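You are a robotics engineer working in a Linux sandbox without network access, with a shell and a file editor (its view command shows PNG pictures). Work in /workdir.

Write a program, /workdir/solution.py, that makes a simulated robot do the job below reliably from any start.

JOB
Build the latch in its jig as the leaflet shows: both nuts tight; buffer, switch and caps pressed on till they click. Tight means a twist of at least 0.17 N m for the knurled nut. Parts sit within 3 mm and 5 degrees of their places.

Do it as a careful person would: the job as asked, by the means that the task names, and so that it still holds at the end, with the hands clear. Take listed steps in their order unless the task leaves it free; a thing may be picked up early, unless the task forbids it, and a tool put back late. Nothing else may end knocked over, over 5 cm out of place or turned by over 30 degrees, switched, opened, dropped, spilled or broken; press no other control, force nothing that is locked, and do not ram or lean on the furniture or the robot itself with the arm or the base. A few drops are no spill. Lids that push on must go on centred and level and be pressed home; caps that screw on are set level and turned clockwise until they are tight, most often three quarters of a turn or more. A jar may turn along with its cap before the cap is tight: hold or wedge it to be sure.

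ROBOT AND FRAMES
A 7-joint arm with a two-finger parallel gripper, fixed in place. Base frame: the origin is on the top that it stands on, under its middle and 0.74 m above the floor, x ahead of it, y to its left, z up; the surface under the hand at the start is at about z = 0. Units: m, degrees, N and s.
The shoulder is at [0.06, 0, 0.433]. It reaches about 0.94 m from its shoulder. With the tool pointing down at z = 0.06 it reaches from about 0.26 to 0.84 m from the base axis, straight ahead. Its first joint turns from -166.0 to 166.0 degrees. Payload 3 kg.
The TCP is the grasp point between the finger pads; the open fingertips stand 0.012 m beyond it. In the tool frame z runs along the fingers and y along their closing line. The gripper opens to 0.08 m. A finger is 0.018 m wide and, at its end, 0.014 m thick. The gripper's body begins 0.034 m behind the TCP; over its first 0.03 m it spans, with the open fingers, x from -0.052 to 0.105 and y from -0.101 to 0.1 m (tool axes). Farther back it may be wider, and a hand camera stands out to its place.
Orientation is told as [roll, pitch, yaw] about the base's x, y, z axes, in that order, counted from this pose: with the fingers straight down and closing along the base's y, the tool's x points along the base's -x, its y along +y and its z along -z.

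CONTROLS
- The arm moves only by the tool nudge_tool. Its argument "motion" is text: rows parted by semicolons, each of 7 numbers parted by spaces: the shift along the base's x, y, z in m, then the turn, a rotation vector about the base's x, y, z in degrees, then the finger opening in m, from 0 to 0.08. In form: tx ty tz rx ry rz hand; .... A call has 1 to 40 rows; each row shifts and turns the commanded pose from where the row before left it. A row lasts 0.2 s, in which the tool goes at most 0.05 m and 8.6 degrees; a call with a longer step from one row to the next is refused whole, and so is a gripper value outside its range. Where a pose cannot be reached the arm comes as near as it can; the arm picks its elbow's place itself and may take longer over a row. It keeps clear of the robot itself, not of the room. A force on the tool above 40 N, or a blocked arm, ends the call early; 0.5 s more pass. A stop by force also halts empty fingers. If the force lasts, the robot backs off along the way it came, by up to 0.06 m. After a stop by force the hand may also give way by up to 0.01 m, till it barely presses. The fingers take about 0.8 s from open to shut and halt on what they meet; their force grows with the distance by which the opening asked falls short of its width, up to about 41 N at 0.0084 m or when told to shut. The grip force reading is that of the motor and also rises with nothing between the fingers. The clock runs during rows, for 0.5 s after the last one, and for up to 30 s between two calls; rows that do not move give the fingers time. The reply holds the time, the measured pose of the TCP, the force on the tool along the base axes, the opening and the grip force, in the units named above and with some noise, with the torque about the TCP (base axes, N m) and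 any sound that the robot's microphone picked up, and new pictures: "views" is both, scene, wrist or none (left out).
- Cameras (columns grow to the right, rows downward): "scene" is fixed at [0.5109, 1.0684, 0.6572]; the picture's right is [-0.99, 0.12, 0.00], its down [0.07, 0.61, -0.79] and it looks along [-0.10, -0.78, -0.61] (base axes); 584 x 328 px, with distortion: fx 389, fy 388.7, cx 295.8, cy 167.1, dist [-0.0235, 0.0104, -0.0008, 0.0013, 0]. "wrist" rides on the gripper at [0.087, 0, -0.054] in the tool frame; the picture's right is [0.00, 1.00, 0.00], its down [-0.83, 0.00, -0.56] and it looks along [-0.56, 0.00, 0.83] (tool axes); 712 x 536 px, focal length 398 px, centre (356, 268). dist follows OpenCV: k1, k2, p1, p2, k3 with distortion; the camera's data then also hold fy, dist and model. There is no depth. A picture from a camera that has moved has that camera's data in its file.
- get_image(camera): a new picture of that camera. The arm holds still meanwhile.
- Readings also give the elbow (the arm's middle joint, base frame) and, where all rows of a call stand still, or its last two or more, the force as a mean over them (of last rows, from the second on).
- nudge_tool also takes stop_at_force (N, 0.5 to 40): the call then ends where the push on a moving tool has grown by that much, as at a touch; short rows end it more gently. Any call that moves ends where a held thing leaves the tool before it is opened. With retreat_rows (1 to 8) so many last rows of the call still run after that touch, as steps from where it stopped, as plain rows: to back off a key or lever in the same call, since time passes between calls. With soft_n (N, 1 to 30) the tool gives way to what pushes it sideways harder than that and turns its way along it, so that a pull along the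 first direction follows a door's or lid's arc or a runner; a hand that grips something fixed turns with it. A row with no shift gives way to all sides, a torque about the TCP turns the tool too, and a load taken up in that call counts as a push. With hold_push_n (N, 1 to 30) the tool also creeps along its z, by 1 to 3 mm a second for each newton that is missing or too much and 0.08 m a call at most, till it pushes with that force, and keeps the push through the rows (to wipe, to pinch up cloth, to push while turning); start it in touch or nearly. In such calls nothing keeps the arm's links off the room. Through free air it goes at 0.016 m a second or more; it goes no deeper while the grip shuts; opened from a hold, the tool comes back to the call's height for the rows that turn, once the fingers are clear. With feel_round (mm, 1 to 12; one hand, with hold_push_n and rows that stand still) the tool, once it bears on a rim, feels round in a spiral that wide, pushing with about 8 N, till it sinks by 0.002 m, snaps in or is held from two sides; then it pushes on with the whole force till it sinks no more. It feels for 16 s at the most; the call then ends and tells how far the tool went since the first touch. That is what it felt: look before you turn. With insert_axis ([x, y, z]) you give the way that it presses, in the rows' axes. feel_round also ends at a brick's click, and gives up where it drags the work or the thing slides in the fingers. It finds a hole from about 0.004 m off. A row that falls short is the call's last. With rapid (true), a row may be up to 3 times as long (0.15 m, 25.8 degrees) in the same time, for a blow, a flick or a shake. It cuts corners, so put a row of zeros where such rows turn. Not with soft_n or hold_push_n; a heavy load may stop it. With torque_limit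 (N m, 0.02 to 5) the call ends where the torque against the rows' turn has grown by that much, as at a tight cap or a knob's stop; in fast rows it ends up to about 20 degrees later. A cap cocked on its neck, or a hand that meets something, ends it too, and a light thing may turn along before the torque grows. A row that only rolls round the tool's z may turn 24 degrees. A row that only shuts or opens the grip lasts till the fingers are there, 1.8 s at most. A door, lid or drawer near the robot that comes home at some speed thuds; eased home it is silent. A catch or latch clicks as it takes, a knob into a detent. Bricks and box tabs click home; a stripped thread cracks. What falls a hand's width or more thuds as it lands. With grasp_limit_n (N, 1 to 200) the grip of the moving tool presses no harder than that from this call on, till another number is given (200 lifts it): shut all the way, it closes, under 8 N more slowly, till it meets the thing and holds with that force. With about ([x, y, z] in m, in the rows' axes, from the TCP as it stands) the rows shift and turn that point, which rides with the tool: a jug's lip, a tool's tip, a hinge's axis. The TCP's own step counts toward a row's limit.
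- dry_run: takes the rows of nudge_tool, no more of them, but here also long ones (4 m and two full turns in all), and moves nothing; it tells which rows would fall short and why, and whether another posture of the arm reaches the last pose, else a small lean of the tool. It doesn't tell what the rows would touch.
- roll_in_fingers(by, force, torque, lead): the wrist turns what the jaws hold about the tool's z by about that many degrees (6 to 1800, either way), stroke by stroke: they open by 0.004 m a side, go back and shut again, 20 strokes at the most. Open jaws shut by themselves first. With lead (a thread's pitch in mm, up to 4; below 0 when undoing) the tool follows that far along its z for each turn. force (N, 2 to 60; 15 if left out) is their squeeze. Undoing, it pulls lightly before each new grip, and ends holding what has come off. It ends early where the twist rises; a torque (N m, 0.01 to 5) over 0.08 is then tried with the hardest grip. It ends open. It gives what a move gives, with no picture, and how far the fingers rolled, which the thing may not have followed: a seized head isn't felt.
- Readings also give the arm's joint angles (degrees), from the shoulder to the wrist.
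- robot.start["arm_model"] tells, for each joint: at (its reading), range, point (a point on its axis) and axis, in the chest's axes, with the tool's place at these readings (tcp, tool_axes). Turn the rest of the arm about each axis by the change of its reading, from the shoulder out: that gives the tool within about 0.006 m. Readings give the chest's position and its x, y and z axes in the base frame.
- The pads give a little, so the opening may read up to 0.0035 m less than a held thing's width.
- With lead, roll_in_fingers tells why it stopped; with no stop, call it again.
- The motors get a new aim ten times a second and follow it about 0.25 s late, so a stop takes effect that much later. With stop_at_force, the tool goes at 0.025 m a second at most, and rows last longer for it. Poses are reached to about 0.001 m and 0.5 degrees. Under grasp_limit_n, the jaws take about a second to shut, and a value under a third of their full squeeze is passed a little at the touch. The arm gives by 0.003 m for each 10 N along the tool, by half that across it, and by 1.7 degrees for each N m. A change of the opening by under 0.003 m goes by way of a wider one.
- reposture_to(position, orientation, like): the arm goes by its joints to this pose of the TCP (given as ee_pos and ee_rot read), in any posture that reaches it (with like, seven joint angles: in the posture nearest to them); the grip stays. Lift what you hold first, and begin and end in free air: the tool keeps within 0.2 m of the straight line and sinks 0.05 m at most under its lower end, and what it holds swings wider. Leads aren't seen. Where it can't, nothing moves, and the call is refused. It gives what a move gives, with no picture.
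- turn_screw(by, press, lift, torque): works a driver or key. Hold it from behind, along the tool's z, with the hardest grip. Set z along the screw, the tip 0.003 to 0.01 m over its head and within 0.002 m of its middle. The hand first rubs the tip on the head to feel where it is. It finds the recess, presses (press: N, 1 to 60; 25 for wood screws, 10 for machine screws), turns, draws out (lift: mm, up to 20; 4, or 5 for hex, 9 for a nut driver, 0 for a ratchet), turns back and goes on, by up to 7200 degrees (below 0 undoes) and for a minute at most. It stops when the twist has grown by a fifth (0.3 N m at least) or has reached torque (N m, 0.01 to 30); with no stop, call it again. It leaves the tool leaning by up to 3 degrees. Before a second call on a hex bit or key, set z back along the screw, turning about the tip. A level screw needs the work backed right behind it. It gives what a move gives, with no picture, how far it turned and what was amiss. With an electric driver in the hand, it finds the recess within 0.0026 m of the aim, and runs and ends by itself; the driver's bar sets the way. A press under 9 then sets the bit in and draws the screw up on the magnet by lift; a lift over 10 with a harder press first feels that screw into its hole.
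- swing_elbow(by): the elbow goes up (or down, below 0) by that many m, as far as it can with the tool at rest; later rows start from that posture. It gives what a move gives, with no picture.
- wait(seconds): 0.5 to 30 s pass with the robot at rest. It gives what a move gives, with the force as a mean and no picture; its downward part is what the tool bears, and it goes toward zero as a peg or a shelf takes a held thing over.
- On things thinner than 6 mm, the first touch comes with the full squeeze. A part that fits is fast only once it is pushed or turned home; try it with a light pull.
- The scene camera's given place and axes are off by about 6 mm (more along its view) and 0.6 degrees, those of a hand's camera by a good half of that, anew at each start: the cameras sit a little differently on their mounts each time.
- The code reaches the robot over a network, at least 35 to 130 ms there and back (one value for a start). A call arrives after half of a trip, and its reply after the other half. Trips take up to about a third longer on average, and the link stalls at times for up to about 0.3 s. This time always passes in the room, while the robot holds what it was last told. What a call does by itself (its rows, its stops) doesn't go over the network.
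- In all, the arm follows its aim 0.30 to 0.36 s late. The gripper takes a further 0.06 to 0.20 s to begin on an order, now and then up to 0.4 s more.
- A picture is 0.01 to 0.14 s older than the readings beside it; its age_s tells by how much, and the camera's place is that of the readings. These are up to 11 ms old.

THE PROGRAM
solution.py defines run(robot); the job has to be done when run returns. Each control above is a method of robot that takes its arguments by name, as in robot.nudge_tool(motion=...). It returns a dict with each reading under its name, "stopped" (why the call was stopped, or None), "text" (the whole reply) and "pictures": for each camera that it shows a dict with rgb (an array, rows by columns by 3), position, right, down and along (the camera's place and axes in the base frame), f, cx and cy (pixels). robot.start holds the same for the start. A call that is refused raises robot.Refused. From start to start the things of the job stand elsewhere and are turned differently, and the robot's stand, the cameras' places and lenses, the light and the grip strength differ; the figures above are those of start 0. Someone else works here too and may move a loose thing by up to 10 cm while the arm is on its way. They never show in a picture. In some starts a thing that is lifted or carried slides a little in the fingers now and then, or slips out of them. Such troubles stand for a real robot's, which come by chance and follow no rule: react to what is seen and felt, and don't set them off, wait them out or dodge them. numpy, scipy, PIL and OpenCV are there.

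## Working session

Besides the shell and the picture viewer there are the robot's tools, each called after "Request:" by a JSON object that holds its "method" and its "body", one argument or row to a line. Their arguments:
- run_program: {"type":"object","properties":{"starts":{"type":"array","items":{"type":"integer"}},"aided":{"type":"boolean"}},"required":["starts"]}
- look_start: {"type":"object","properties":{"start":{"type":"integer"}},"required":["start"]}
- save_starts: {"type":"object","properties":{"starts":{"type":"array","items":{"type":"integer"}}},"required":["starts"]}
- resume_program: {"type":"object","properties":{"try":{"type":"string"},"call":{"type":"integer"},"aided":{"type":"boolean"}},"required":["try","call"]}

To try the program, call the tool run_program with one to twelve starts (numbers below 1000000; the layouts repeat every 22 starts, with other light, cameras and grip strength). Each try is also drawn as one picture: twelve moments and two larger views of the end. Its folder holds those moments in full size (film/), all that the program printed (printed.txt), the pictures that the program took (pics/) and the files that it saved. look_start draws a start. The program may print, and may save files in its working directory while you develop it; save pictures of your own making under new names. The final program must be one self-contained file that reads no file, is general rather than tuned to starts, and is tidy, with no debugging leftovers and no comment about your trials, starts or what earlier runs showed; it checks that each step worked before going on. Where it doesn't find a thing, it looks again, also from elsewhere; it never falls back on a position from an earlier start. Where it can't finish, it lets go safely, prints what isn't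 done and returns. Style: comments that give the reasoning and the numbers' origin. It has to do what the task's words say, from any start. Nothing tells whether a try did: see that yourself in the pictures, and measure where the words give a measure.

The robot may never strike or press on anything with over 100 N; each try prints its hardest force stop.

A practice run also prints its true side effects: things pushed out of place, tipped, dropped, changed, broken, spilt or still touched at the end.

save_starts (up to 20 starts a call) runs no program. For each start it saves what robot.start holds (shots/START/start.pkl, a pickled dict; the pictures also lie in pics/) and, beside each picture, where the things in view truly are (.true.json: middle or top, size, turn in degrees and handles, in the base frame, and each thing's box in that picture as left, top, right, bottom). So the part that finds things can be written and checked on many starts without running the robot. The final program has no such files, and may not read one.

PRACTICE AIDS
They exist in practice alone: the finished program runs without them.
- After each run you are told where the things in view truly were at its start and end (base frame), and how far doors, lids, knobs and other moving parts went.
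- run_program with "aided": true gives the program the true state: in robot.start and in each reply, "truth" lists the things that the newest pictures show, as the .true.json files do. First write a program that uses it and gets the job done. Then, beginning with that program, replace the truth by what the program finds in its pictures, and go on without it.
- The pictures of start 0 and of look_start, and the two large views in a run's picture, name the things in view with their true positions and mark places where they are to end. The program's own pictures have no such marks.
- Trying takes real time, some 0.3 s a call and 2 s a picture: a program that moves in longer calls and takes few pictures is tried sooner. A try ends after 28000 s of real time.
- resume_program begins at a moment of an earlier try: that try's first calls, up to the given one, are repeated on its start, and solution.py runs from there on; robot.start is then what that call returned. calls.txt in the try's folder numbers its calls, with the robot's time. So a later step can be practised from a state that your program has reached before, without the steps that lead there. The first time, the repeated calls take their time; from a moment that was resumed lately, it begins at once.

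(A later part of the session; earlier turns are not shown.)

```bash
cd /workdir; cat src/g_arm.py src/h_room.py; cat dev/util.py dev/rec.py
```

```text
# ---------------------------------------------------------------------------------------------
# The arm
# ---------------------------------------------------------------------------------------------

SHOULDER = np.array([60.0, 0.0, 433.0])


class Trouble(Exception):
    """A step did not go as planned."""


class Hopeless(Trouble):
    """It is no use trying the step again."""


# A picture that shows nothing of what is expected in it may also end a fit with a numerical error.
SETBACKS = (Trouble, ValueError, IndexError, cv2.error)


def stance_of(tool):
    """A tool pose as the arm has it: reach and bearing from the shoulder, height, spin of the last
    joint, and the tilt about the radial and the tangential axis. A straight line between two
    stances goes round the base and never winds the last joint past its stops."""
    x, y = tool[:2, 3] - SHOULDER[:2]
    bearing = math.degrees(math.atan2(y, x))
    upright = pose(yaw=-bearing) @ tool @ DOWN
    spin = wrap(yaw_of(upright) - 45) + 45
    return np.array([math.hypot(x, y), bearing, tool[2, 3], spin, *turn_between(pose(yaw=spin), upright)[:2]])


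def tool_at(stance):
    reach, bearing, height, spin, *tilt = stance
    x, y, _ = SHOULDER + reach * heading(bearing)
    return pose(x, y, height, bearing) @ screw(turn=(*tilt, 0)) @ pose(yaw=spin) @ DOWN


def within_reach(tool):
    """Whether the arm gets there with its elbow up. The wrist's centre lies 207 mm behind the TCP
    and 88 mm towards the base; the last joint turns from -209 to 119 degrees; and near the base
    the sixth joint's stop makes the fingers point inward."""
    reach, bearing, _, spin, _, inward = stance_of(tool)
    across = unit(np.cross(tool[:3, 2], heading(bearing + 90)))
    wrist = tool[:3, 3] - 207 * tool[:3, 2] - 88 * across
    return 235 < np.linalg.norm(wrist - SHOULDER) < 714 and -106 < spin < 196 and inward > (260 - reach) / 5


def line(start, end, step=36.0, turn=7.5):
    """Poses from start (left out) to end, at most a row's length apart."""
    a, b = stance_of(start), stance_of(end)
    d = np.abs(b - a)
    length = np.linalg.norm([d[0], math.radians(d[1]) * max(a[0], b[0]), d[2]])
    angle = math.hypot(b[1] + b[3] - a[1] - a[3], math.hypot(d[4], d[5]) + math.radians(d[1]) * np.abs([a[4:], b[4:]]).max())
    n = max(1, math.ceil(max(length / step, angle / turn)))
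    return [tool_at(a + (b - a) * (i + 1) / n) for i in range(n)]


def nearest_on(path, tool):
    """The pose on a path, between its rows too, that is nearest to this one."""
    def gap(other):
        return np.square((other - tool) * (100, 100, 100, 1)).sum()

    i = min(range(len(path)), key=lambda i: gap(path[i]))
    return min([path[i]] + [p for other in path[max(i - 1, 0):i + 2] for p in line(path[i], other, 0.5, 0.25)], key=gap)


class Arm:
    """Moves the robot in absolute poses. Rows add to the pose last commanded, not to the one
    reached, so that pose (aim) is kept track of here. The arm comes to rest on whole millimetres;
    aims are rounded likewise, since one halfway between would send it to either side."""

    def __init__(self, robot):
        self.robot, self.reply = robot, robot.start
        self.aim, self.opening = self.tool, WIDEST
        self.clicked = False        # set when the microphone hears something snap home
        self.popped = None          # where the hand was when it heard something come off its catch
        # The camera's place on the hand as the robot gives it, and what has to be added to that.
        self.given_mount = inv(self.tool) @ camera_pose(robot.start["pictures"]["wrist"])
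        self.mount_error = np.eye(4)

    @property
    def tool(self):
        T = np.eye(4)
        T[:3, :3] = Rotation.from_euler("xyz", self.reply["ee_rot"], degrees=True).as_matrix()
        return pose(*np.array(self.reply["ee_pos"]) * 1000 - ORIGIN) @ T @ DOWN

    @property
    def width(self):
        return self.reply["grip_width"] * 1000

    @property
    def twist(self):
        """The torque against a clockwise turn of the hand."""
        return self.reply["wrist_torque"][2]

    def motion(self, path):
        rows = []
        for before, after in zip([self.aim] + path, path):
            numbers = [*(after - before)[:3, 3] / 1000, *turn_between(before, after), self.opening / 1000]
            rows.append(" ".join(f"{n:.6f}" for n in numbers))
        return "; ".join(rows)

    def call(self, control, **arguments):
        """Returns why the robot stopped early, or None."""
        try:
            self.reply = getattr(self.robot, control)(**arguments)
        except self.robot.Refused as refusal:
            raise Trouble(f"the robot refused a move: {refusal}") from refusal
        heard = " ".join(row for row in self.reply["text"].splitlines() if row.startswith("heard"))
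        self.clicked |= "snap" in heard or "click" in heard
        if "pop" in heard:
            self.popped = self.tool[:3, 3]
        log_call(self, control, heard)
        return self.reply["stopped"]

    def follow(self, path, opening=None, look=False, **options):
        """Runs through these poses. Returns why the arm stopped early, or None."""
        self.opening = self.opening if opening is None else float(np.clip(opening, 0, WIDEST))
        # Two still rows let the arm, which lags by a third of a second, come to rest for the picture.
        path = [shifted(tool, *(np.rint(tool[:2, 3]) - tool[:2, 3])) for tool in path + [path[-1]] * (2 if look else 0)]
        for i in range(0, len(path), 40):
            part, views = path[i:i + 40], "wrist" if look and i + 40 >= len(path) else "none"
            stopped = self.call("nudge_tool", motion=self.motion(part), views=views, **options)
            if stopped:
                # The commanded pose now is the measured one, or lies on the rows' line next to it.
                self.aim = self.tool if "measured" in stopped else nearest_on([self.aim] + part, self.tool)
                break
            self.aim = part[-1]
        self.aim = shifted(self.aim, *np.rint((self.tool - self.aim)[:3, 3]))
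        if np.linalg.norm(turn_between(self.aim, self.tool)) > 1.5:
            log('   resync', turn_between(self.aim, self.tool))
            self.aim[:3, :3] = self.tool[:3, :3]
        if stopped and "left the tool" in stopped:
            raise Trouble("a part slipped out of the fingers")
        return stopped

    def set_fingers(self, opening, look=False):
        return self.follow([self.aim], opening, look)

    def roll(self, by, step=22.0, **options):
        """Turns the hand about its own axis, clockwise from above."""
        turns = np.linspace(0, by, math.ceil(abs(by) / step) + 1)[1:]
        return self.follow([self.aim @ pose(yaw=turn) for turn in turns] or [self.aim], **options)

    def rise(self, by, step=10.0, look=False):
        return self.follow(line(self.aim, shifted(self.aim, z=by), step), look=look)

    def lower(self, goal, step, force, back=(0, 0, 1)):
        """Lines up with a pose, in the direction `back` from it, and goes straight to it, unless it
        meets this force first. The stop comes a third of a second late, so each millimetre of step
        adds about 5 N to the touch."""
        goal = shifted(goal, *(self.aim - self.tool)[:3, 3])
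        over = shifted(goal, *np.multiply(back, (self.aim - goal)[:3, 3] @ back - 1))
        return self.follow(line(self.aim, over, step, 2) + line(over, goal, step), stop_at_force=force)

    def raise_elbow(self):
        """Over many moves the elbow drifts to one side, where it would come near the room."""
        _, forward, aside, *_ = self.reply["joint angles"]
        if abs(aside) > 35 and forward > 15:
            self.call("swing_elbow", by=0.3)
            self.aim = shifted(self.aim, *np.rint((self.tool - self.aim)[:3, 3]))

    def unwind(self, tool):
        """Goes to a pose in the posture in which the whole arm lies in one upright plane."""
        _, bearing, _, spin, *_ = stance_of(tool)
        log('unwind', self.reply['joint angles'], stance_of(self.tool))
        self.call("reposture_to", position=((tool[:3, 3] + ORIGIN) / 1000).tolist(),
                  orientation=Rotation.from_matrix((tool @ DOWN)[:3, :3]).as_euler("xyz", degrees=True).tolist(),
                  like=[bearing, 0, 0, 130, 0, 50, -spin])
        self.aim = self.tool
        log('unwound', self.reply['joint angles'], stance_of(self.tool))

    def can_follow(self, path):
        path = path[::-math.ceil(len(path) / 40)][::-1]
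        try:
            return "fall short" not in self.robot.dry_run(motion=self.motion(path))["text"]
        except self.robot.Refused:
            return False

    def view(self):
        picture = (self.reply.get("pictures") or {}).get("wrist")
        if picture is None:
            picture = self.robot.get_image(camera="wrist")["pictures"]["wrist"]
        given = camera_pose(picture)
        return View(picture, given @ self.mount_error, given @ inv(self.given_mount), self.width)
# ---------------------------------------------------------------------------------------------
# What is where, and how to get past it
# ---------------------------------------------------------------------------------------------

# The robot stands on a plate that overhangs the bench (measured with the wrist camera).
STAND = np.array([(-200.0, -131.0, 69.0), (147.0, 216.0, 102.0)])
TRUNK = np.array([(*p, z) for p in arc(*SHOULDER[:2], 94, 0, 355, 60) for z in range(100, 440, 12)])
# The part of the bench that is searched, in the jig's frame: about what the arm can reach of it.
FIELD = np.array([(-470.0, -330.0), (530.0, 290.0)])
LIFT = 30.0         # takes a part over the others on the bench


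def patch(corner, side_a, side_b, step):
    """Points all over a parallelogram."""
    a, b = (np.linspace(0, 1, int(np.linalg.norm(side) / step) + 2)[:, None] * side for side in (side_a, side_b))
    return (corner + a[:, None] + b).reshape(-1, 3)


def keep_off(points, margin):
    return np.c_[points, np.full(len(points), margin)]


def clearance(tool, opening, cloud, held=None):
    """The room left between the hand, with what it holds, and the bench or a cloud of points (x, y,
    z, margin to keep from it); below 0 they are too near. Capped at 20 mm."""
    bodies = [(tool, finger_boxes(opening)), (tool, BODY)]
    if held is not None:
        bodies.append((tool @ held.at, np.array([(held.kind.shape.low, held.kind.shape.high)])))
    room = 20.0
    for at, boxes in bodies:
        corners = apply(at, corners_of(boxes))
        # Only the pads, and what they hold, may come near the bench.
        room = min(room, (corners[..., 2].min(1) - np.where((np.arange(len(boxes)) < 2) & (boxes is not BODY), 1, 4)).min())
        near = cloud
        for axis in (2, 0, 1):
            reach = near[:, 3] + max(room, 0)
            near = near[(near[:, axis] + reach > corners[..., axis].min()) & (near[:, axis] - reach < corners[..., axis].max())]
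        local = apply(inv(at), near[:, :3])
        beyond = np.maximum(boxes[:, :1] - local, local - boxes[:, 1:])
        gaps = np.linalg.norm(np.maximum(beyond, 0), axis=2) + np.minimum(beyond.max(2), 0)
        room = (gaps - near[:, 3]).min(initial=room)
    return room


class Room:
    def __init__(self):
        self.jig = self.leaflet = None
        self.loose, self.fitted, self.backdrop = [], [], []
        low, (x, y, z) = STAND[0], np.diag(STAND[1] - STAND[0])
        self.fixed = [keep_off(np.vstack([patch(low + z, x, y, 9), patch(low + x, y, z, 7), patch(low, x, z, 7),
                                          patch(low + y, x, z, 7)]), 4), keep_off(TRUNK, 10)]

    def leaflet_corners(self):
        lean = math.radians(LEAFLET_LEAN)
        section = [(0, 0), (LEAFLET_HEIGHT * math.sin(lean), LEAFLET_HEIGHT * math.cos(lean)), (LEAFLET_DEPTH, 0)]
        return apply(self.leaflet, [(x * LEAFLET_WIDTH / 2, y, z) for x in (-1, 1) for y, z in section])

    def place_leaflet(self, at):
        """The leaflet, and the wall that may rise right behind its prop."""
        self.leaflet = at
        foot, top, back, other_foot = self.leaflet_corners()[:4]
        width = other_foot - foot
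        card = np.vstack([patch(foot, width, top - foot, 10), patch(back, width, top - back, 20)])
        wall = patch(apply(self.jig, (-800, apply(inv(self.jig), back)[1], 0)), self.jig[:3, 0] * 1600, (0, 0, 700), 25)
        self.backdrop = [keep_off(card, 10), keep_off(wall, 10)]

    def add(self, thing, keep):
        """Adds a loose thing in place of whatever had been seen there, but for the things to keep."""
        self.loose = [other for other in self.loose if not other.overlaps(thing)
                      or any(kept.kind is other.kind and kept.overlaps(other) for kept in keep)] + [thing]

    def latch(self, but=None):
        """The shapes and poses of the jig and of what has been put together in it."""
        return [(thing.kind.shape, thing.at) for thing in self.fitted if thing is not but] + [(JIG, self.jig), (BOLTS, self.jig)]

    def over_jig(self, place, margin=0.0):
        return (np.abs(apply(inv(self.jig), place)[..., :2]) < JIG.high[:2] + margin).all(-1)

    def clear_height(self):
        """The level at which a part's foot passes over the latch as it stands."""
        return 12 + max(apply(at, shape.high)[2] for shape, at in self.latch())

    def lift_for(self, thing):
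        """How far to lift a part: clear of the latch's pins, or over its neighbours but not into the stand."""
        low, high = thing.corners.min(0), thing.corners.max(0)
        if self.over_jig(thing.corners).any():
            return self.clear_height() - low[2]
        roofed = (low[:2] < STAND[1, :2] + 5).all() and (high[:2] > STAND[0, :2] - 5).all()
        return min(LIFT, STAND[0, 2] - 6 - high[2]) if roofed else LIFT

    def cloud(self, close_to=None, but=None):
        """Everything to keep off. The latch and the thing about to be gripped are known precisely,
        the other loose things less so."""
        parts = self.fixed + self.backdrop
        if self.jig is not None:
            parts.append(keep_off(apply(self.jig, np.vstack([JIG.skin, BOLTS.skin])), 0.3))
        for thing in self.fitted + self.loose:
            if thing is not but:
                margin = 0.3 if thing is close_to or thing in self.fitted else 2.0
                parts.append(keep_off(apply(thing.at, thing.kind.shape.skin), margin))
        return np.vstack(parts)

    def routes(self, start, goal, opening, held=None):
        """Free ways between two poses, the shortest first: straight, by a greater height, and, next
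        to the robot's stand, outward from it before going up."""
        cloud = self.cloud()
        ends = [(end[:3, 3], clearance(end, opening, cloud, held)) for end in (start, goal)]

        def free(tool):
            # Near its ends the way may be as narrow as they are.
            needed = min([6] + [room - 0.5 + 0.05 * max(np.linalg.norm(tool[:3, 3] - place) - 50, 0) for place, room in ends])
            return clearance(tool, opening, cloud, held) >= needed

        a, b = stance_of(start), stance_of(goal)
        for out in (0, 260, 330):
            if out and min(a[0], b[0]) >= out:
                continue
            for height in (0, 90, 120, 170, 230, 320):
                if 0 < height <= min(a[2], b[2]):
                    continue
                outside = [np.r_[max(s[0], out), s[1:]] for s in (a, b)]
                raised = [np.r_[s[:2], max(s[2], height), s[3:]] for s in outside]
                corners = [tool_at(s) for s in (a, outside[0], raised[0], raised[1], outside[1], b)]
                legs = [pair for pair in zip(corners, corners[1:]) if not np.allclose(*pair, atol=1e-3)]
                if all(free(tool) for leg in legs for tool in line(*leg, 14, 6)):
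                    # A still row at each corner keeps the lagging arm from cutting it.
                    yield [tool for leg in legs for tool in line(*leg) + [leg[1]]][:-1] or [goal]

    def hide_surroundings(self, view):
        """Blinds a view to all that is neither bench nor jig, and to the label's lettering."""
        view.mask(corners_of(STAND))
        view.mask(TRUNK[::7])
        view.mask(apply(self.jig, [(x, y, DECK) for x, y in rectangle(*LABEL)]))
        if self.leaflet is not None:
            view.mask(self.leaflet_corners())
        rows, columns = np.mgrid[:view.size[1]:4, :view.size[0]:4]
        spots = apply(inv(self.jig), view.on_level(np.dstack([columns, rows]), 10))[..., :2]
        beyond = ((spots < FIELD[0]) | (spots > FIELD[1])).any(2)
        view.blind |= cv2.resize(beyond.astype(np.uint8), tuple(view.size), interpolation=cv2.INTER_NEAREST)

    def hide_from(self, view):
        """Blinds a view to all that is not open bench."""
        self.hide_surroundings(view)
        view.mask(apply(self.jig, corners_of(np.array([JIG.low - (2, 2, 0), (*JIG.high[:2] + 2, DECK + 2)]))))
        for shape, at in self.latch() + [(thing.kind.shape, thing.at) for thing in self.loose if not thing.stands]:
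            view.mask(apply(at, shape.hull))
exec(open('/workdir/dev/load.py').read())
def overlay(view,items,img=None,z=1,screens=(),col=(255,0,255)):
    img=view.rgb.copy() if img is None else img
    if z!=1 and img.shape[0]==view.rgb.shape[0]: img=cv2.resize(img,None,fx=z,fy=z,interpolation=cv2.INTER_CUBIC)
    for shape,at in items:
        k,o=view.edges_of(shape,at,screens)
        if len(k):
          for p in (view.project(apply(at,shape.points[k]))+0.5)*z-0.5: cv2.circle(img,(int(round(p[0])),int(round(p[1]))),0,col,-1)
    return img
def mkview(v):
    rgb=cv2.imdecode(v[0],1);return View(dict(rgb=rgb,f=398.1,cx=356.,cy=268.),v[1].copy(),v[2],v[3])
def survey(path):
    d=pickle.load(open(path+'/survey.pkl','rb'));d['views']=[mkview(v) for v in d['views']];return d
def save(name,ims,cols=2):
    ims=list(ims);h=max(i.shape[0] for i in ims);w=max(i.shape[1] for i in ims)
    ims=[cv2.copyMakeBorder(i,0,h-i.shape[0],0,w-i.shape[1],cv2.BORDER_CONSTANT) for i in ims]
    while len(ims)%cols: ims.append(ims[0]*0)
    cv2.imwrite(name,np.vstack([np.hstack(ims[r:r+cols]) for r in range(0,len(ims),cols)])[...,::-1])
def records(path):
    out=[]
    with open(path+'/rec.pkl','rb') as f:
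        while True:
            try: n,kw,r=pickle.load(f)
            except EOFError: return out
            if isinstance(r,dict) and r.get('pictures'):
                for p in r['pictures'].values(): p['rgb']=cv2.imdecode(p['rgb'],1)
            out.append((n,kw,r))
def states(run):
    S=[]
    with open(f'runs/{run}/states.pkl','rb') as f:
        while True:
            try: S.append(pickle.load(f))
            except EOFError: return S
def viewat(R,i,st):
    r=R[i][2];p=r['pictures']['wrist'];g=camera_pose(p);return View(p,g@st['me'],g@inv(st['gm']),next(x[2]['grip_width'] for x in R[i::-1] if isinstance(x[2],dict) and 'grip_width' in x[2])*1000)
def records(path):
    out=[]
    if not path.startswith('runs'): path='runs/'+path
    with open(path+'/rec.pkl','rb') as f:
        while True:
            try: n,kw,r=pickle.load(f)
            except EOFError: return out
            if isinstance(r,dict) and r.get('pictures'):
                for p in r['pictures'].values(): p['file']=path+'/'+p['rgb'] if isinstance(p['rgb'],str) else None
            out.append((n,kw,r))
def viewat(R,i,st):
    r=R[i][2];p=dict(r['pictures']['wrist']);p['rgb']=cv2.imread(p['file'])[...,::-1] if p['file'] else cv2.imdecode(p['rgb'],1)
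    g=camera_pose(p);v=View(p,g@st['me'],g@inv(st['gm']),next(x[2]['grip_width'] for x in R[i::-1] if isinstance(x[2],dict) and 'grip_width' in x[2])*1000)
    v.sort_colours(st['bench']);return v
def things(L): return [Thing(KINDS[t[0]],*t[1:]) for t in L]
def room_of(st):
    r=Room();r.jig=st['jig'];r.place_leaflet(st['leaflet']);r.loose=things(st['loose']);r.fitted=things(st['fitted']);return r
class FakeArm:
    def __init__(s,st): s.tool=s.aim=st['aim'];s.given_mount=st['gm']
def builder_of(st):
    b=Builder.__new__(Builder);b.misses=[];b.room=room_of(st);b.arm=FakeArm(st);b.held=st['held'] and things([st['held']])[0];return b


# ---- development only ----
import pickle, time, traceback, zlib, base64, os
np.set_printoptions(precision=2, suppress=True, linewidth=170, legacy='1.25')
class TimeUp(Exception): pass
class Rec:
    CAP = 4200
    def __init__(s, robot):
        s._r = robot; s.start = robot.start; s.Refused = robot.Refused; s.n = 0; s.t0 = time.time()
        s._f = open('rec.pkl', 'wb'); s._dump(('start', {}, robot.start))
    def _dump(s, x):
        name, kw, r = x
        if isinstance(r, dict) and r.get('pictures'):
            r = dict(r); P = {}
            for c, p in r['pictures'].items():
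                f = f'im{s.n:04d}{c[0]}.jpg'; cv2.imwrite(f, np.ascontiguousarray(p['rgb'][..., ::-1]), [cv2.IMWRITE_JPEG_QUALITY, 98, cv2.IMWRITE_JPEG_SAMPLING_FACTOR, cv2.IMWRITE_JPEG_SAMPLING_FACTOR_444]); P[c] = {**p, 'rgb': f}
            r['pictures'] = P
        pickle.dump((name, kw, r), s._f); s._f.flush()
    def __getattr__(s, name):
        f = getattr(s._r, name)
        def g(**kw):
            s.n += 1
            if time.time() - s.t0 > s.CAP: log('TIME UP'); raise TimeUp()
            try: r = f(**kw)
            except s.Refused as e:
                s._dump((name, kw, 'REFUSED ' + str(e))); log('refused', name, e); raise
            s._dump((name, kw, r)); return r
        return g
_LOG = None; REC = None
def log(*a):
    global _LOG
    if _LOG is None: _LOG = open('log.txt', 'w')
    print(f'[{REC.n if REC else 0}]', *a, file=_LOG, flush=True)
def state_of(s):
    T=lambda t:(KINDS.index(t.kind),t.at,t.score,t.detail)
    g=s.grasp
    return dict(jig=s.room.jig,leaflet=s.room.leaflet,loose=[T(t) for t in s.room.loose],fitted=[T(t) for t in s.room.fitted],held=s.held and T(s.held),
        gm=s.arm.given_mount,me=s.arm.mount_error,aim=s.arm.aim,opening=s.arm.opening,bench=s.bench_colour,grasp=g and (dict(vars(g.grip)),g.tool,g.opening,g.direct),doubt=s.doubt,done=s.done)
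def checkpoint(s,tag,**extra):
    with open('states.pkl','ab') as f: pickle.dump((REC.n,tag,{**state_of(s),**extra}),f)
    log('checkpoint',tag)
def restore(cls,robot,d):
    robot.start=dict(robot.start); robot.start['pictures']=robot._r.get_image(camera='wrist')['pictures'] if not (robot.start.get('pictures') or {}).get('wrist') else robot.start['pictures']
    s=cls(robot);T=lambda t:Thing(KINDS[t[0]],*t[1:])
    s.room.jig=d['jig'];s.room.place_leaflet(d['leaflet']);s.room.loose=[T(t) for t in d['loose']];s.room.fitted=[T(t) for t in d['fitted']];s.held=d['held'] and T(d['held'])
    s.arm.given_mount=d['gm'];s.arm.mount_error=d['me'];s.arm.opening=d['opening'];s.arm.aim=d.get('aim',s.arm.aim);s.bench_colour=d['bench'];s.doubt=d.get('doubt');s.done=len(s.room.fitted)
    if d.get('grasp'):
        g=Grip(0,0,0,0,0);vars(g).update(d['grasp'][0]);s.grasp=Grasp(g,d['grasp'][1]);s.grasp.opening,s.grasp.direct=d['grasp'][2:]
    return s
STATE=None
def log_call(arm,control,heard):
    if heard: log('  ',heard)
    st=arm.reply['stopped']
    if st and 'force on the tool changed' not in st: log('   stopped:',st[:150])
def begin(robot):
    global REC
    REC = robot = Rec(robot)
    if STATE: return restore(Builder,robot,STATE)
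    s=Builder(robot); s.survey(); m=s.arm.mount_error
    log('jig',s.room.jig[:3,3],yaw_of(s.room.jig),m[:3,3],turn_between(np.eye(4),m))
    log([(t.kind.name,t.middle[:2].round().tolist(),round(float(t.score),2)) for t in s.room.loose])
    checkpoint(s,'survey')
    return s
```

```bash
cd /workdir; cat src/j_handle.py
```

```text
# ---------------------------------------------------------------------------------------------
# Picking up and putting down
# ---------------------------------------------------------------------------------------------

TOUCH = 4.0         # newtons: well above the force reading's noise of about 0.5 N
# Tilts about the closing line. Beyond them the camera, or the box opposite it, would touch the bench.
TILTS = (0, -12, 12, -22, 22, -28, 30, 38, 46, 52, 58)
TOPPLED = 35.0      # a part that leans more than this cannot be taken from its own "above"


class Grasp:
    """A way to take a part: the grip, the tool's pose and the angle by which the closing line is askew."""

    def __init__(self, grip, tool, skew=0.0):
        self.grip, self.tool, self.skew = grip, tool, skew
        self.opening = WIDEST
        self.direct = False         # whether the part can go into the latch held like this

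    def cramp(self, cloud):
        """Chooses the opening. Returns a cost that grows as the hand's room shrinks, infinite if there is none."""
        passed = [self.tool @ pose(z=-12), shifted(self.tool, z=LIFT / 2), shifted(self.tool, z=LIFT)]
        for play in (8, 4):
            self.opening = self.grip.width + play + 0.4 * abs(self.skew)
            room = clearance(self.tool, self.opening, cloud)
            if (room > 0 and all(clearance(tool, self.opening, cloud) > 0 for tool in passed)
                    and (self.skew or clearance(self.tool, self.grip.width + 3, cloud) > 0)):
                return -1.5 * min(room, 2) - play / 2
        return math.inf


def tool_on(grip, angle, tilt=0.0):
    """The tool's pose, in a part's frame, with its closing line at this angle and tilted about it."""
    c, s = math.cos(math.radians(tilt)), abs(math.sin(math.radians(tilt)))
    # At a steep tilt only the pads' lower corner is left to take the part, so that goes to the grip's place.
    return (pose(*grip.place[:2], grip.tip + FINGERTIP * c + 9 * s, angle - 90)
            @ pose(grip.aside + max(FINGERTIP * s - 9 * c, 0)) @ screw(turn=(0, tilt, 0)) @ DOWN)


def grasps_from_above(thing, grip, straight=False):
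    """(cost, grasp) for a part that is about upright."""
    # The pads turn a thin wall into line as they close, or else hold it by its ends.
    skews = (0,) if straight or grip.width > 20 else (0, -12, 12, -24, 24)
    angles = ([(a, 0) for a in range(0, 360, 10)] if grip.angle is None else
              [(grip.angle + flip + skew, skew) for flip in (0, 180) for skew in skews])
    for (angle, skew), tilt in itertools.product(angles, (0,) if straight else TILTS):
        # Taking it a little higher up may get the camera over the robot's stand.
        for higher in (0, 2.5) if tilt > 45 else (0,):
            yield abs(tilt) / 10 + abs(skew) / 5 + higher, Grasp(grip, thing.at @ pose(z=higher) @ tool_on(grip, angle, tilt), skew)


def grasps_from_aside(thing, grip):
    """(cost, grasp) for a toppled part. With the closing line about level, tilting the hand about it
    one way to pick and the other way to put down turns the part by up to 74 degrees."""
    kind, level = thing.kind, math.degrees(math.atan2(-thing.at[2, 0], thing.at[2, 1]))
    for angle in level + np.arange(0, 360, 15) if grip.angle is None else (grip.angle, grip.angle + 180):
        across = thing.at[:3, :3] @ heading(angle)
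        slope = math.degrees(math.asin(np.clip(across[2], -1, 1)))
        for tilt, share in itertools.product(TILTS if abs(slope) < 32 else (), (0.5, 0.7)):
            waist = apply(thing.at, grip.place + (0, 0, share * kind.shape.high[2]))
            tool = (pose(*waist, math.degrees(math.atan2(across[1], across[0])) - 90)
                    @ screw(turn=(slope, 0, 0)) @ screw(turn=(0, tilt, 0)) @ DOWN)
            # The nearer the waist comes to the pads' corner, the more room the hand has, and the worse it holds.
            for x, z in itertools.product((0, -4, 4), (3, 6, 9)):
                grasp = Grasp(grip, tool @ pose(-x, 0, -z))
                if apply(grasp.tool, [(-9, 0, FINGERTIP), (9, 0, FINGERTIP)])[:, 2].min() > 1:
                    lean = lean_of(set_down(kind, inv(grasp.tool) @ thing.at, grip.width))
                    lean = min(lean, 180 - lean) if kind.reversible else lean
                    yield lean / 4 + abs(slope) / 6 + abs(x) / 4 + z / 3, grasp


def grasps_anyhow(thing):
    """(cost, grasp) for pinching a part between any two spots that face each other, merely to get it
    out of a tight place."""
    shape, points = thing.kind.shape, apply(thing.at, thing.kind.shape.points)
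    for yaw, tilt in itertools.product(range(0, 360, 10), TILTS):
        frame = pose(*thing.middle, yaw) @ screw(turn=(0, tilt, 0)) @ DOWN
        local = apply(inv(frame), points)
        for x, depth in itertools.product(np.linspace(-0.7, 0.7, 7) * shape.size, (4, 6.5, 9, 12, 15)):
            tip = local[:, 2].min() + depth
            inset = np.minimum(9 - np.abs(local[:, 0] - x), tip - local[:, 2])        # from the pads' edges
            if not (inset > 2).any():
                continue
            padded, core = local[inset > 0], local[inset > 2]
            width = np.ptp(padded[:, 1])
            a, b = (core[side * core[:, 1] > (side * core[:, 1]).max() - 0.3].mean(0) for side in (1, -1))
            # A part that gets wider towards the pads' edges, or is pinched askew, would be squeezed out.
            askew, middle = np.linalg.norm((a - b)[::2]) / max(width, 1), (a + b) / 2
            if 2 < width < WIDEST - 10 and a[1] - b[1] > width - 1.2 and askew < 0.4:
                place = apply(inv(thing.at) @ frame, middle)
                grasp = Grasp(Grip(*place[:2], None, width, place[2]), frame @ pose(x, middle[1], tip - FINGERTIP))
                yield abs(tilt) / 10 + 8 * askew + np.linalg.norm(middle[::2]) / 4 + abs(x) / 4 + 12 / depth, grasp


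def set_down(kind, in_hand, opening):
    """The pose, on the bench at the origin, in which the hand can leave a part most nearly upright."""
    tool, turns = inv(in_hand), np.arange(-180, 180, 2)[:, None]
    closing, fingers = tool[:3, 1], tool[:3, 2]
    # Directions in the part that could point up: about its own axis, or with the closing line level.
    ups = np.vstack([Rotation.from_rotvec(turns * axis, degrees=True).apply(up)
                     for axis, up in ((unit(closing * (1, 1, 0)), (0, 0, 1)), (closing, -fingers))])
    corners = apply(tool, corners_of(hand_boxes(opening)).reshape(-1, 3)) @ ups.T
    feet = (kind.shape.hull @ ups.T).min(0)
    # The pads' corners come first. If they reach below the part, it is let fall that last bit.
    gaps = np.maximum(np.maximum(feet + 0.5 - corners[:16].min(0), feet + 4 - corners[16:].min(0)), 0)
    leans = np.degrees(np.arccos(np.clip(np.abs(ups[:, 2]) if kind.reversible else ups[:, 2], -1, 1)))
    # Left leaning by 45 to 110 degrees, it ends up on its side in any case.
    costs = np.where(leans < 45, leans, np.maximum(leans - 50, 60)) + 3 * ups @ fingers + 200 * (gaps > 0) + 10 * gaps
    i = np.argmin(costs + 1000 * ((ups @ fingers > -0.5) | (np.abs(ups @ closing) > 0.2)))
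    at = shifted(turn_onto(ups[i], (0, 0, 1)), z=gaps[i] - feet[i])
    return shifted(at, *-apply(at, kind.shape.middle)[:2])


def effort(a, b):
    """A measure of how far the hand has to turn between two poses, with a dislike of the wrist's stops."""
    a, b = stance_of(a), stance_of(b)
    return abs(a[3] - b[3]) / 60 + max(0.0, abs(b[3] - 45) - 120) / 15


class Handler(Scout):
    def __init__(self, robot):
        super().__init__(robot)
        self.grasp = None       # how the held part was taken
        self.doubt = None       # where a part fell, or was not found as expected
        self.misses = []        # tool poses at which the fingers met something or shut on nothing

    def deliveries(self, kind, in_hand, grip, goal, cloud, start):
        """(cost, tool pose with the part seated, height at which to let go) for each way to hold a
        part at its goal, the best first."""
        options = []
        square = 0 if kind.period else yaw_of(DOWN @ in_hand)       # counts a round part's turns from the latch's axes
        for turn in np.arange(0, 360, kind.period or 5):
            tool = goal @ pose(yaw=turn + square) @ inv(in_hand)
            if within_reach(tool) and within_reach(shifted(tool, z=60)):
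                for early in np.unique(np.linspace(0, grip.early, 5)):
                    room = clearance(shifted(tool, z=early), grip.width + 3, cloud)
                    if room > -0.5:
                        # A finger that swings against a neighbour turns it or levers it off its catch.
                        spare = clearance(shifted(tool, z=early), grip.width + SWING, cloud)
                        ease = 3 * min(room, 1.5) + 0.5 * min(room, 3) + 2 * min(spare, 1.5)
                        options.append((effort(start, tool) - ease + 0.4 * early, tool, early))
                        if min(room, spare) > 1.5:
                            break
        return sorted(options, key=lambda option: option[0])

    def ranked(self, options, cloud):
        """Those of the (cost, grasp) for which the hand has room, the best first."""
        options = [(cost + effort(self.arm.tool, grasp.tool)
                    + 10 * sum(np.abs((grasp.tool - miss) * (20, 20, 20, 1)).max() < 5 for miss in self.misses), grasp)
                   for cost, grasp in options if within_reach(grasp.tool)]
        options.sort(key=lambda option: option[0])
        # Room for the fingers takes long to work out, so it is done a batch at a time.
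        for i in range(0, len(options), 80):
            batch = [(cost + grasp.cramp(cloud), grasp) for cost, grasp in options[i:i + 80]]
            yield from (grasp for cost, grasp in sorted(batch, key=lambda option: option[0]) if cost < math.inf)

    def direct_grasps(self, thing, goal, cloud):
        """(cost, grasp) for the grasps from straight above with which a part can go into the latch."""
        for grip in thing.kind.grips:
            onward = None
            for cost, grasp in grasps_from_above(thing, grip, straight=True):
                if within_reach(grasp.tool):
                    if thing.kind.period or onward is None:
                        onward = self.deliveries(thing.kind, inv(grasp.tool) @ thing.at, grip, goal, cloud, grasp.tool)
                    if onward:
                        grasp.direct = True
                        yield cost + onward[0][0], grasp

    def grasps(self, thing, goal, only_direct=False):
        """Ways to pick a thing up, the best first. After the direct ones come those that serve to
        move it to a better spot or to stand it up, and last those that merely get it out."""
        kind, cloud, lean = thing.kind, self.room.cloud(close_to=thing), lean_of(thing.at)
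        nearby = cloud[np.linalg.norm(cloud[:, :3] - thing.middle, axis=1) < 330]
        if lean < 8:
            yield from self.ranked(self.direct_grasps(thing, goal, cloud), nearby)
        if not only_direct:
            yield from self.ranked(((cost + rank, grasp) for rank, grip in enumerate(kind.grips + kind.spare_grips)
                                    for cost, grasp in (grasps_from_above if lean < TOPPLED else grasps_from_aside)(thing, grip)), nearby)
            yield from self.ranked(grasps_anyhow(thing), nearby)

    def examine(self, kind, place, others, goal):
        """Looks round a place for a part that is none of the `others`, and that may have fallen over."""
        room = self.room
        self.straighten()
        views = self.look_round(np.r_[place[:2], 10 + DECK * room.over_jig(place)])
        for view in views:
            room.hide_surroundings(view)
        thing = find_stray(views, kind, place, room.latch(), others, goal) if views else None
        for view in views:
            self.note(view)
        log('examined', kind.name, place.round(), len(views), thing and (thing.middle, round(lean_of(thing.at)), round(thing.score, 2), thing.stands))
        return thing

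    def places_to_search(self, kind, near, others):
        """Where it was lost, where something like it has been seen, all over the bench, and on the latch."""
        room = self.room
        if near is not None:
            yield near
        yield from [thing.middle for thing in room.loose
                    if thing.kind is kind and not any(thing.overlaps(other) for other in others)]
        for view in self.sweep(near=near):
            yield from odd_patches(self.note(view), kind, others)
        yield from apply(room.jig, [(-50, 0, DECK), (50, 0, DECK)])

    def search(self, kind, near, goal):
        """Adds a missing part to the loose things, if it can be found. One view cannot tell a fallen
        part from a standing one, so each likely place is looked at from several sides."""
        others, tried, found = [thing for thing in self.room.loose if thing.certain], [], []
        for place in self.places_to_search(kind, near, others):
            if len(tried) < 12 and all(np.linalg.norm((place - other)[:2]) > 30 for other in tried):
                tried.append(place)
                thing = self.examine(kind, place, others, goal)
                if thing and (thing.score > LIKE or thing.sits_at(goal)):
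                    self.room.add(thing, others)
                    return thing
                found += [thing] * bool(thing)
        thing = max(found, key=lambda thing: thing.score, default=None)
        if thing:
            self.room.add(thing, others)
        return thing

    def locate(self, kind, goal):
        """A loose thing of this kind. One that has fallen, or gone from its place, is searched for first."""
        room, near, self.doubt = self.room, self.doubt, None
        wanted = 1 if near is None else kind.count - sum(thing.kind is kind for thing in room.fitted)
        found = self.search(kind, near, goal) if len(self.known(kind)) < wanted else None
        things = [found] if found else self.known(kind) or [thing for thing in room.loose if thing.kind is kind]
        if not things:
            raise Hopeless(f"no {kind.name} was found")
        return max(things, key=lambda thing: thing.score)

    def see_again(self, thing):
        """Measures a thing's place anew, unless the robot's stand hides it. If it is no longer there,
        forgets it and returns False."""
        room, kind, view = self.room, thing.kind, self.look()
        if behind_boxes(apply(thing.at, kind.shape.skin), view.eye, STAND[None]).mean() > 0.4:
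            return True
        if thing.stands:
            self.note(view)
            again = [other for other in room.loose if other.kind is kind and other.overlaps(thing)]
            room.loose = [other for other in room.loose if other not in again]
            fresh = settle(view, kind, again[0].at, least_in_sight=0.2) if again else Thing(kind, thing.at, 0.0)
            # Of the turns in which it looks the same, the one nearest to the former is kept.
            turn = yaw_of(inv(thing.at) @ fresh.at)
            at, score = fresh.at @ pose(yaw=(wrap(turn, kind.period) if kind.period else 0) - turn), fresh.score
        else:
            room.loose.remove(thing)
            fit = Fit([view], kind.shape, thing.at, (1.5, 1.5, 0.2, 1, 1, 4), reaches=(5, 3, 2, 2), screens=room.latch())
            at, score = fit.at, fit.support + 0.1
        log('  seen', kind.name, apply(at, kind.shape.middle) - thing.middle, turn_between(thing.at, at), round(score, 2))
        if score > 0.55:
            thing.at, thing.score, thing.detail = at, score, 2.0
            room.loose.append(thing)
        return score > 0.55

    def approach(self, thing, goal):
        """Brings the open fingers just before a thing, by way of a look from farther off. Returns
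        the grasp, or None if the thing is no longer where it was."""
        for close in (False, True):
            for grasp in itertools.islice(self.grasps(thing, goal), 25):
                tips = apply(grasp.tool, [(x, 0, FINGERTIP) for x in (-9, 9)])[:, 2].min()
                back = max((thing.corners[:, 2].max() + 8 - tips) / -grasp.tool[2, 2], 12)
                stop = grasp.tool @ pose(z=-back if close else -65)
                if self.travel(stop, grasp.opening, then=line(stop, grasp.tool)):
                    break
            else:
                raise Trouble(f"the {thing.kind.name} cannot be reached")
            log('approach', thing.kind.name, close, grasp.direct, stance_of(grasp.tool), grasp.grip.width, grasp.opening, self.arm.reply['joint angles'])
            before = Thing(thing.kind, thing.at)
            if not self.see_again(thing):
                return None
        grasp.tool = thing.at @ inv(before.at) @ grasp.tool
        return grasp if thing.matches(before) else None

    def check_grip(self, screens=()):
        """Measures how the part sits in the fingers now. Returns the view, or None if the part is not
        made out. A shift along the line of sight hardly shows, so a plain slide down the pads is the
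        preferred explanation."""
        held, shape = self.held, self.held.kind.shape
        if self.arm.width < 0.5 * self.grasp.grip.width:
            raise Trouble(f"the {held.kind.name} slipped out of the fingers")
        view = self.look()
        step = min(1.0, math.degrees(0.5 / shape.radius))
        turns = np.arange(-round(15 / step), round(15 / step) + 1) * step
        slips = np.array(list(itertools.product(np.arange(-1.5, 1.6, 0.5), np.arange(-4, 10, 0.25), turns)))
        moves = np.tile(np.eye(4), (len(slips), 1, 1))
        moves[:, :3, :3] = Rotation.from_euler("y", slips[:, 2:], degrees=True).as_matrix()
        moves[:, ::2, 3] = slips[:, :2]
        poses = view.tool @ moves @ held.at
        best = np.argmax(view.edge_scores(shape, view.tool @ held.at, poses, screens) - np.abs(slips) @ (0.04, 0.002, 0.005))
        fit = Fit([view], shape, poses[best], (0.015 * shape.radius, 0.5, 1, 0.7, 0.7, 2 if held.kind.period else 0),
                  frame=view.tool, reaches=(2.5, 2, 1.5), screens=screens)
        log('  grip', round(self.arm.width, 1), slips[best], 'moved', (inv(view.tool) @ fit.at @ inv(held.at))[:3, 3], turn_between(held.at, inv(view.tool) @ fit.at), round(fit.support, 2))
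        if fit.support < 0.4:
            return None
        held.at = inv(view.tool) @ fit.at
        return view

    def pick(self, thing, grasp):
        """Grips a thing and lifts it, unless the fingers meet something on their way or shut on nothing."""
        arm, room, grip, start = self.arm, self.room, grasp.grip, self.arm.aim
        room.loose.remove(thing)
        if not arm.lower(grasp.tool, 3, TOUCH, back=-grasp.tool[:3, 2]):
            arm.set_fingers(0, look=True)
            if arm.width > 0.6 * grip.width:
                # While it still rests where it was, one picture tells just how the pads have taken it.
                view, place = self.look(), apply(thing.at, grip.place + (0, 0, grip.tip))
                centred = place - view.tool[:3, 1] * apply(inv(view.tool), place)[1] * (1, 1, 0)
                starts = [pose(*centred, share * grasp.skew) @ pose(*-place) @ thing.at for share in (1, 0.5, 0)]
                slack = (2, 2, 0, 0, 0, 4 if thing.kind.period else 0) if thing.stands else (2, 2, 0.5, 2, 2, 6)
                fit = max((Fit([view], thing.kind.shape, at, slack, reaches=reaches, screens=room.latch())
                           for at in starts for reaches in ((3, 2, 2), (8, 6, 4, 3, 2, 2))), key=lambda fit: fit.support)
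                self.held, self.grasp = Thing(thing.kind, inv(view.tool) @ (fit.at if fit.support > 0.4 else starts[0])), grasp
                log('shut', round(arm.width, 1), grip.width, arm.reply['grasp_force'], arm.reply['force'], 'middle', self.held.middle, 'moved', apply(fit.at, grip.place) - apply(thing.at, grip.place), turn_between(thing.at, fit.at), round(fit.support, 2))
                stopped = arm.rise(room.lift_for(thing))
                if stopped:
                    raise Trouble(f"the {thing.kind.name} was not lifted: {stopped}")
                return
            arm.set_fingers(grasp.opening)
        log('MISSED', thing.kind.name, (arm.tool - grasp.tool)[:3, 3], arm.width)
        self.misses.append(grasp.tool)
        arm.follow(line(arm.aim, start, 10))

    def fetch(self, thing, goal):
        """Picks a thing up. Returns whether it can go to its goal the way it is held; if not, it has
        been put down in a better place, or else was not where it seemed to be."""
        self.straighten()
        grasp = self.approach(thing, goal)
        if grasp:
            self.pick(thing, grasp)
        if not self.held:
            self.doubt = thing.middle
            return False
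        # The back plate seldom finds room on the full bench, but the empty jig has room for any grasp.
        if grasp.direct or thing.kind is BACK and self.deliveries(BACK, self.held.at, grasp.grip, goal, self.room.cloud(), grasp.tool):
            return True
        self.set_aside(goal)
        return False

    def free_places(self, kind, rest):
        """Poses like `rest` on the bench with room all round the part, the handiest first."""
        room, arm = self.room, self.arm
        cloud = room.cloud()
        taken = cKDTree(cloud[cloud[:, 2] < 150, :2])
        spots = apply(room.jig, patch((-350, -250, 0), (700, 0, 0), (0, 330, 0), 20))
        reach = np.linalg.norm(spots[:, :2] - SHOULDER[:2], axis=1)
        spots, reach = (values[(reach > 320) & (reach < 700)] for values in (spots, reach))
        cost = np.linalg.norm(spots - arm.tool[:3, 3], axis=1) + 2 * np.abs(reach - 480)
        outline = apply(rest, kind.shape.skin[::math.ceil(len(kind.shape.skin) / 150)])
        now, options = yaw_of(arm.tool @ inv(rest @ inv(self.held.at))), []
        for turn in range(-180, 180, 30):
            gaps = taken.query(spots[:, None, :2] + apply(pose(yaw=now + turn), outline)[:, :2])[0].min(1)
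            options += [(cost[i] - 8 * min(gaps[i], 50) + abs(turn) / 2, pose(*spots[i], now + turn) @ rest)
                        for i in np.flatnonzero((gaps > 12) & ~room.over_jig(spots))]
        return [at for _, at in sorted(options, key=lambda option: option[0])]

    def set_aside(self, goal=None):
        """Stands the held part on a free spot of the bench, as upright as the hand can; given its goal,
        so that it can be taken there from straight above."""
        arm, held, cloud, opening = self.arm, self.held, self.room.cloud(), self.grasp.opening
        rest = set_down(held.kind, held.at, opening)
        upright = lean_of(rest) < 1
        places = self.free_places(held.kind, rest)
        for choosy, at in itertools.chain(zip(itertools.repeat(upright and goal is not None), places[:300:3]),
                                          zip(itertools.repeat(False), places[::3])):
            thing, tool = Thing(held.kind, at, detail=2.0), at @ inv(held.at)
            if (within_reach(tool) and clearance(tool, opening, cloud) > -1
                    and (not choosy or next(self.grasps(thing, goal, only_direct=True), None))
                    and self.travel(shifted(tool, z=LIFT), then=[tool])):
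                break
        else:
            raise Trouble(f"there is no room to put the {held.kind.name} down")
        sure = self.check_grip() and upright
        tool = (at if sure else tool @ held.at) @ inv(held.at)
        tool = shifted(tool, z=-apply(tool, held.corners)[:, 2].min())
        if not arm.lower(shifted(tool, z=4), 3, TOUCH):
            arm.lower(shifted(tool, z=-8), 1, TOUCH)
        log('aside', held.kind.name, 'lean', round(lean_of(rest)), stance_of(tool), (arm.tool - tool)[:3, 3], arm.reply['force'])
        self.let_go(opening, thing.corners[:, 2].max() + 15)
        if sure:
            self.room.loose.append(thing)
        else:
            self.doubt = thing.middle

    def let_go(self, opening, rise, look=False):
        self.held = None
        self.arm.set_fingers(opening)
        self.arm.rise(4, 2)
        self.arm.rise(rise, look=look)
```

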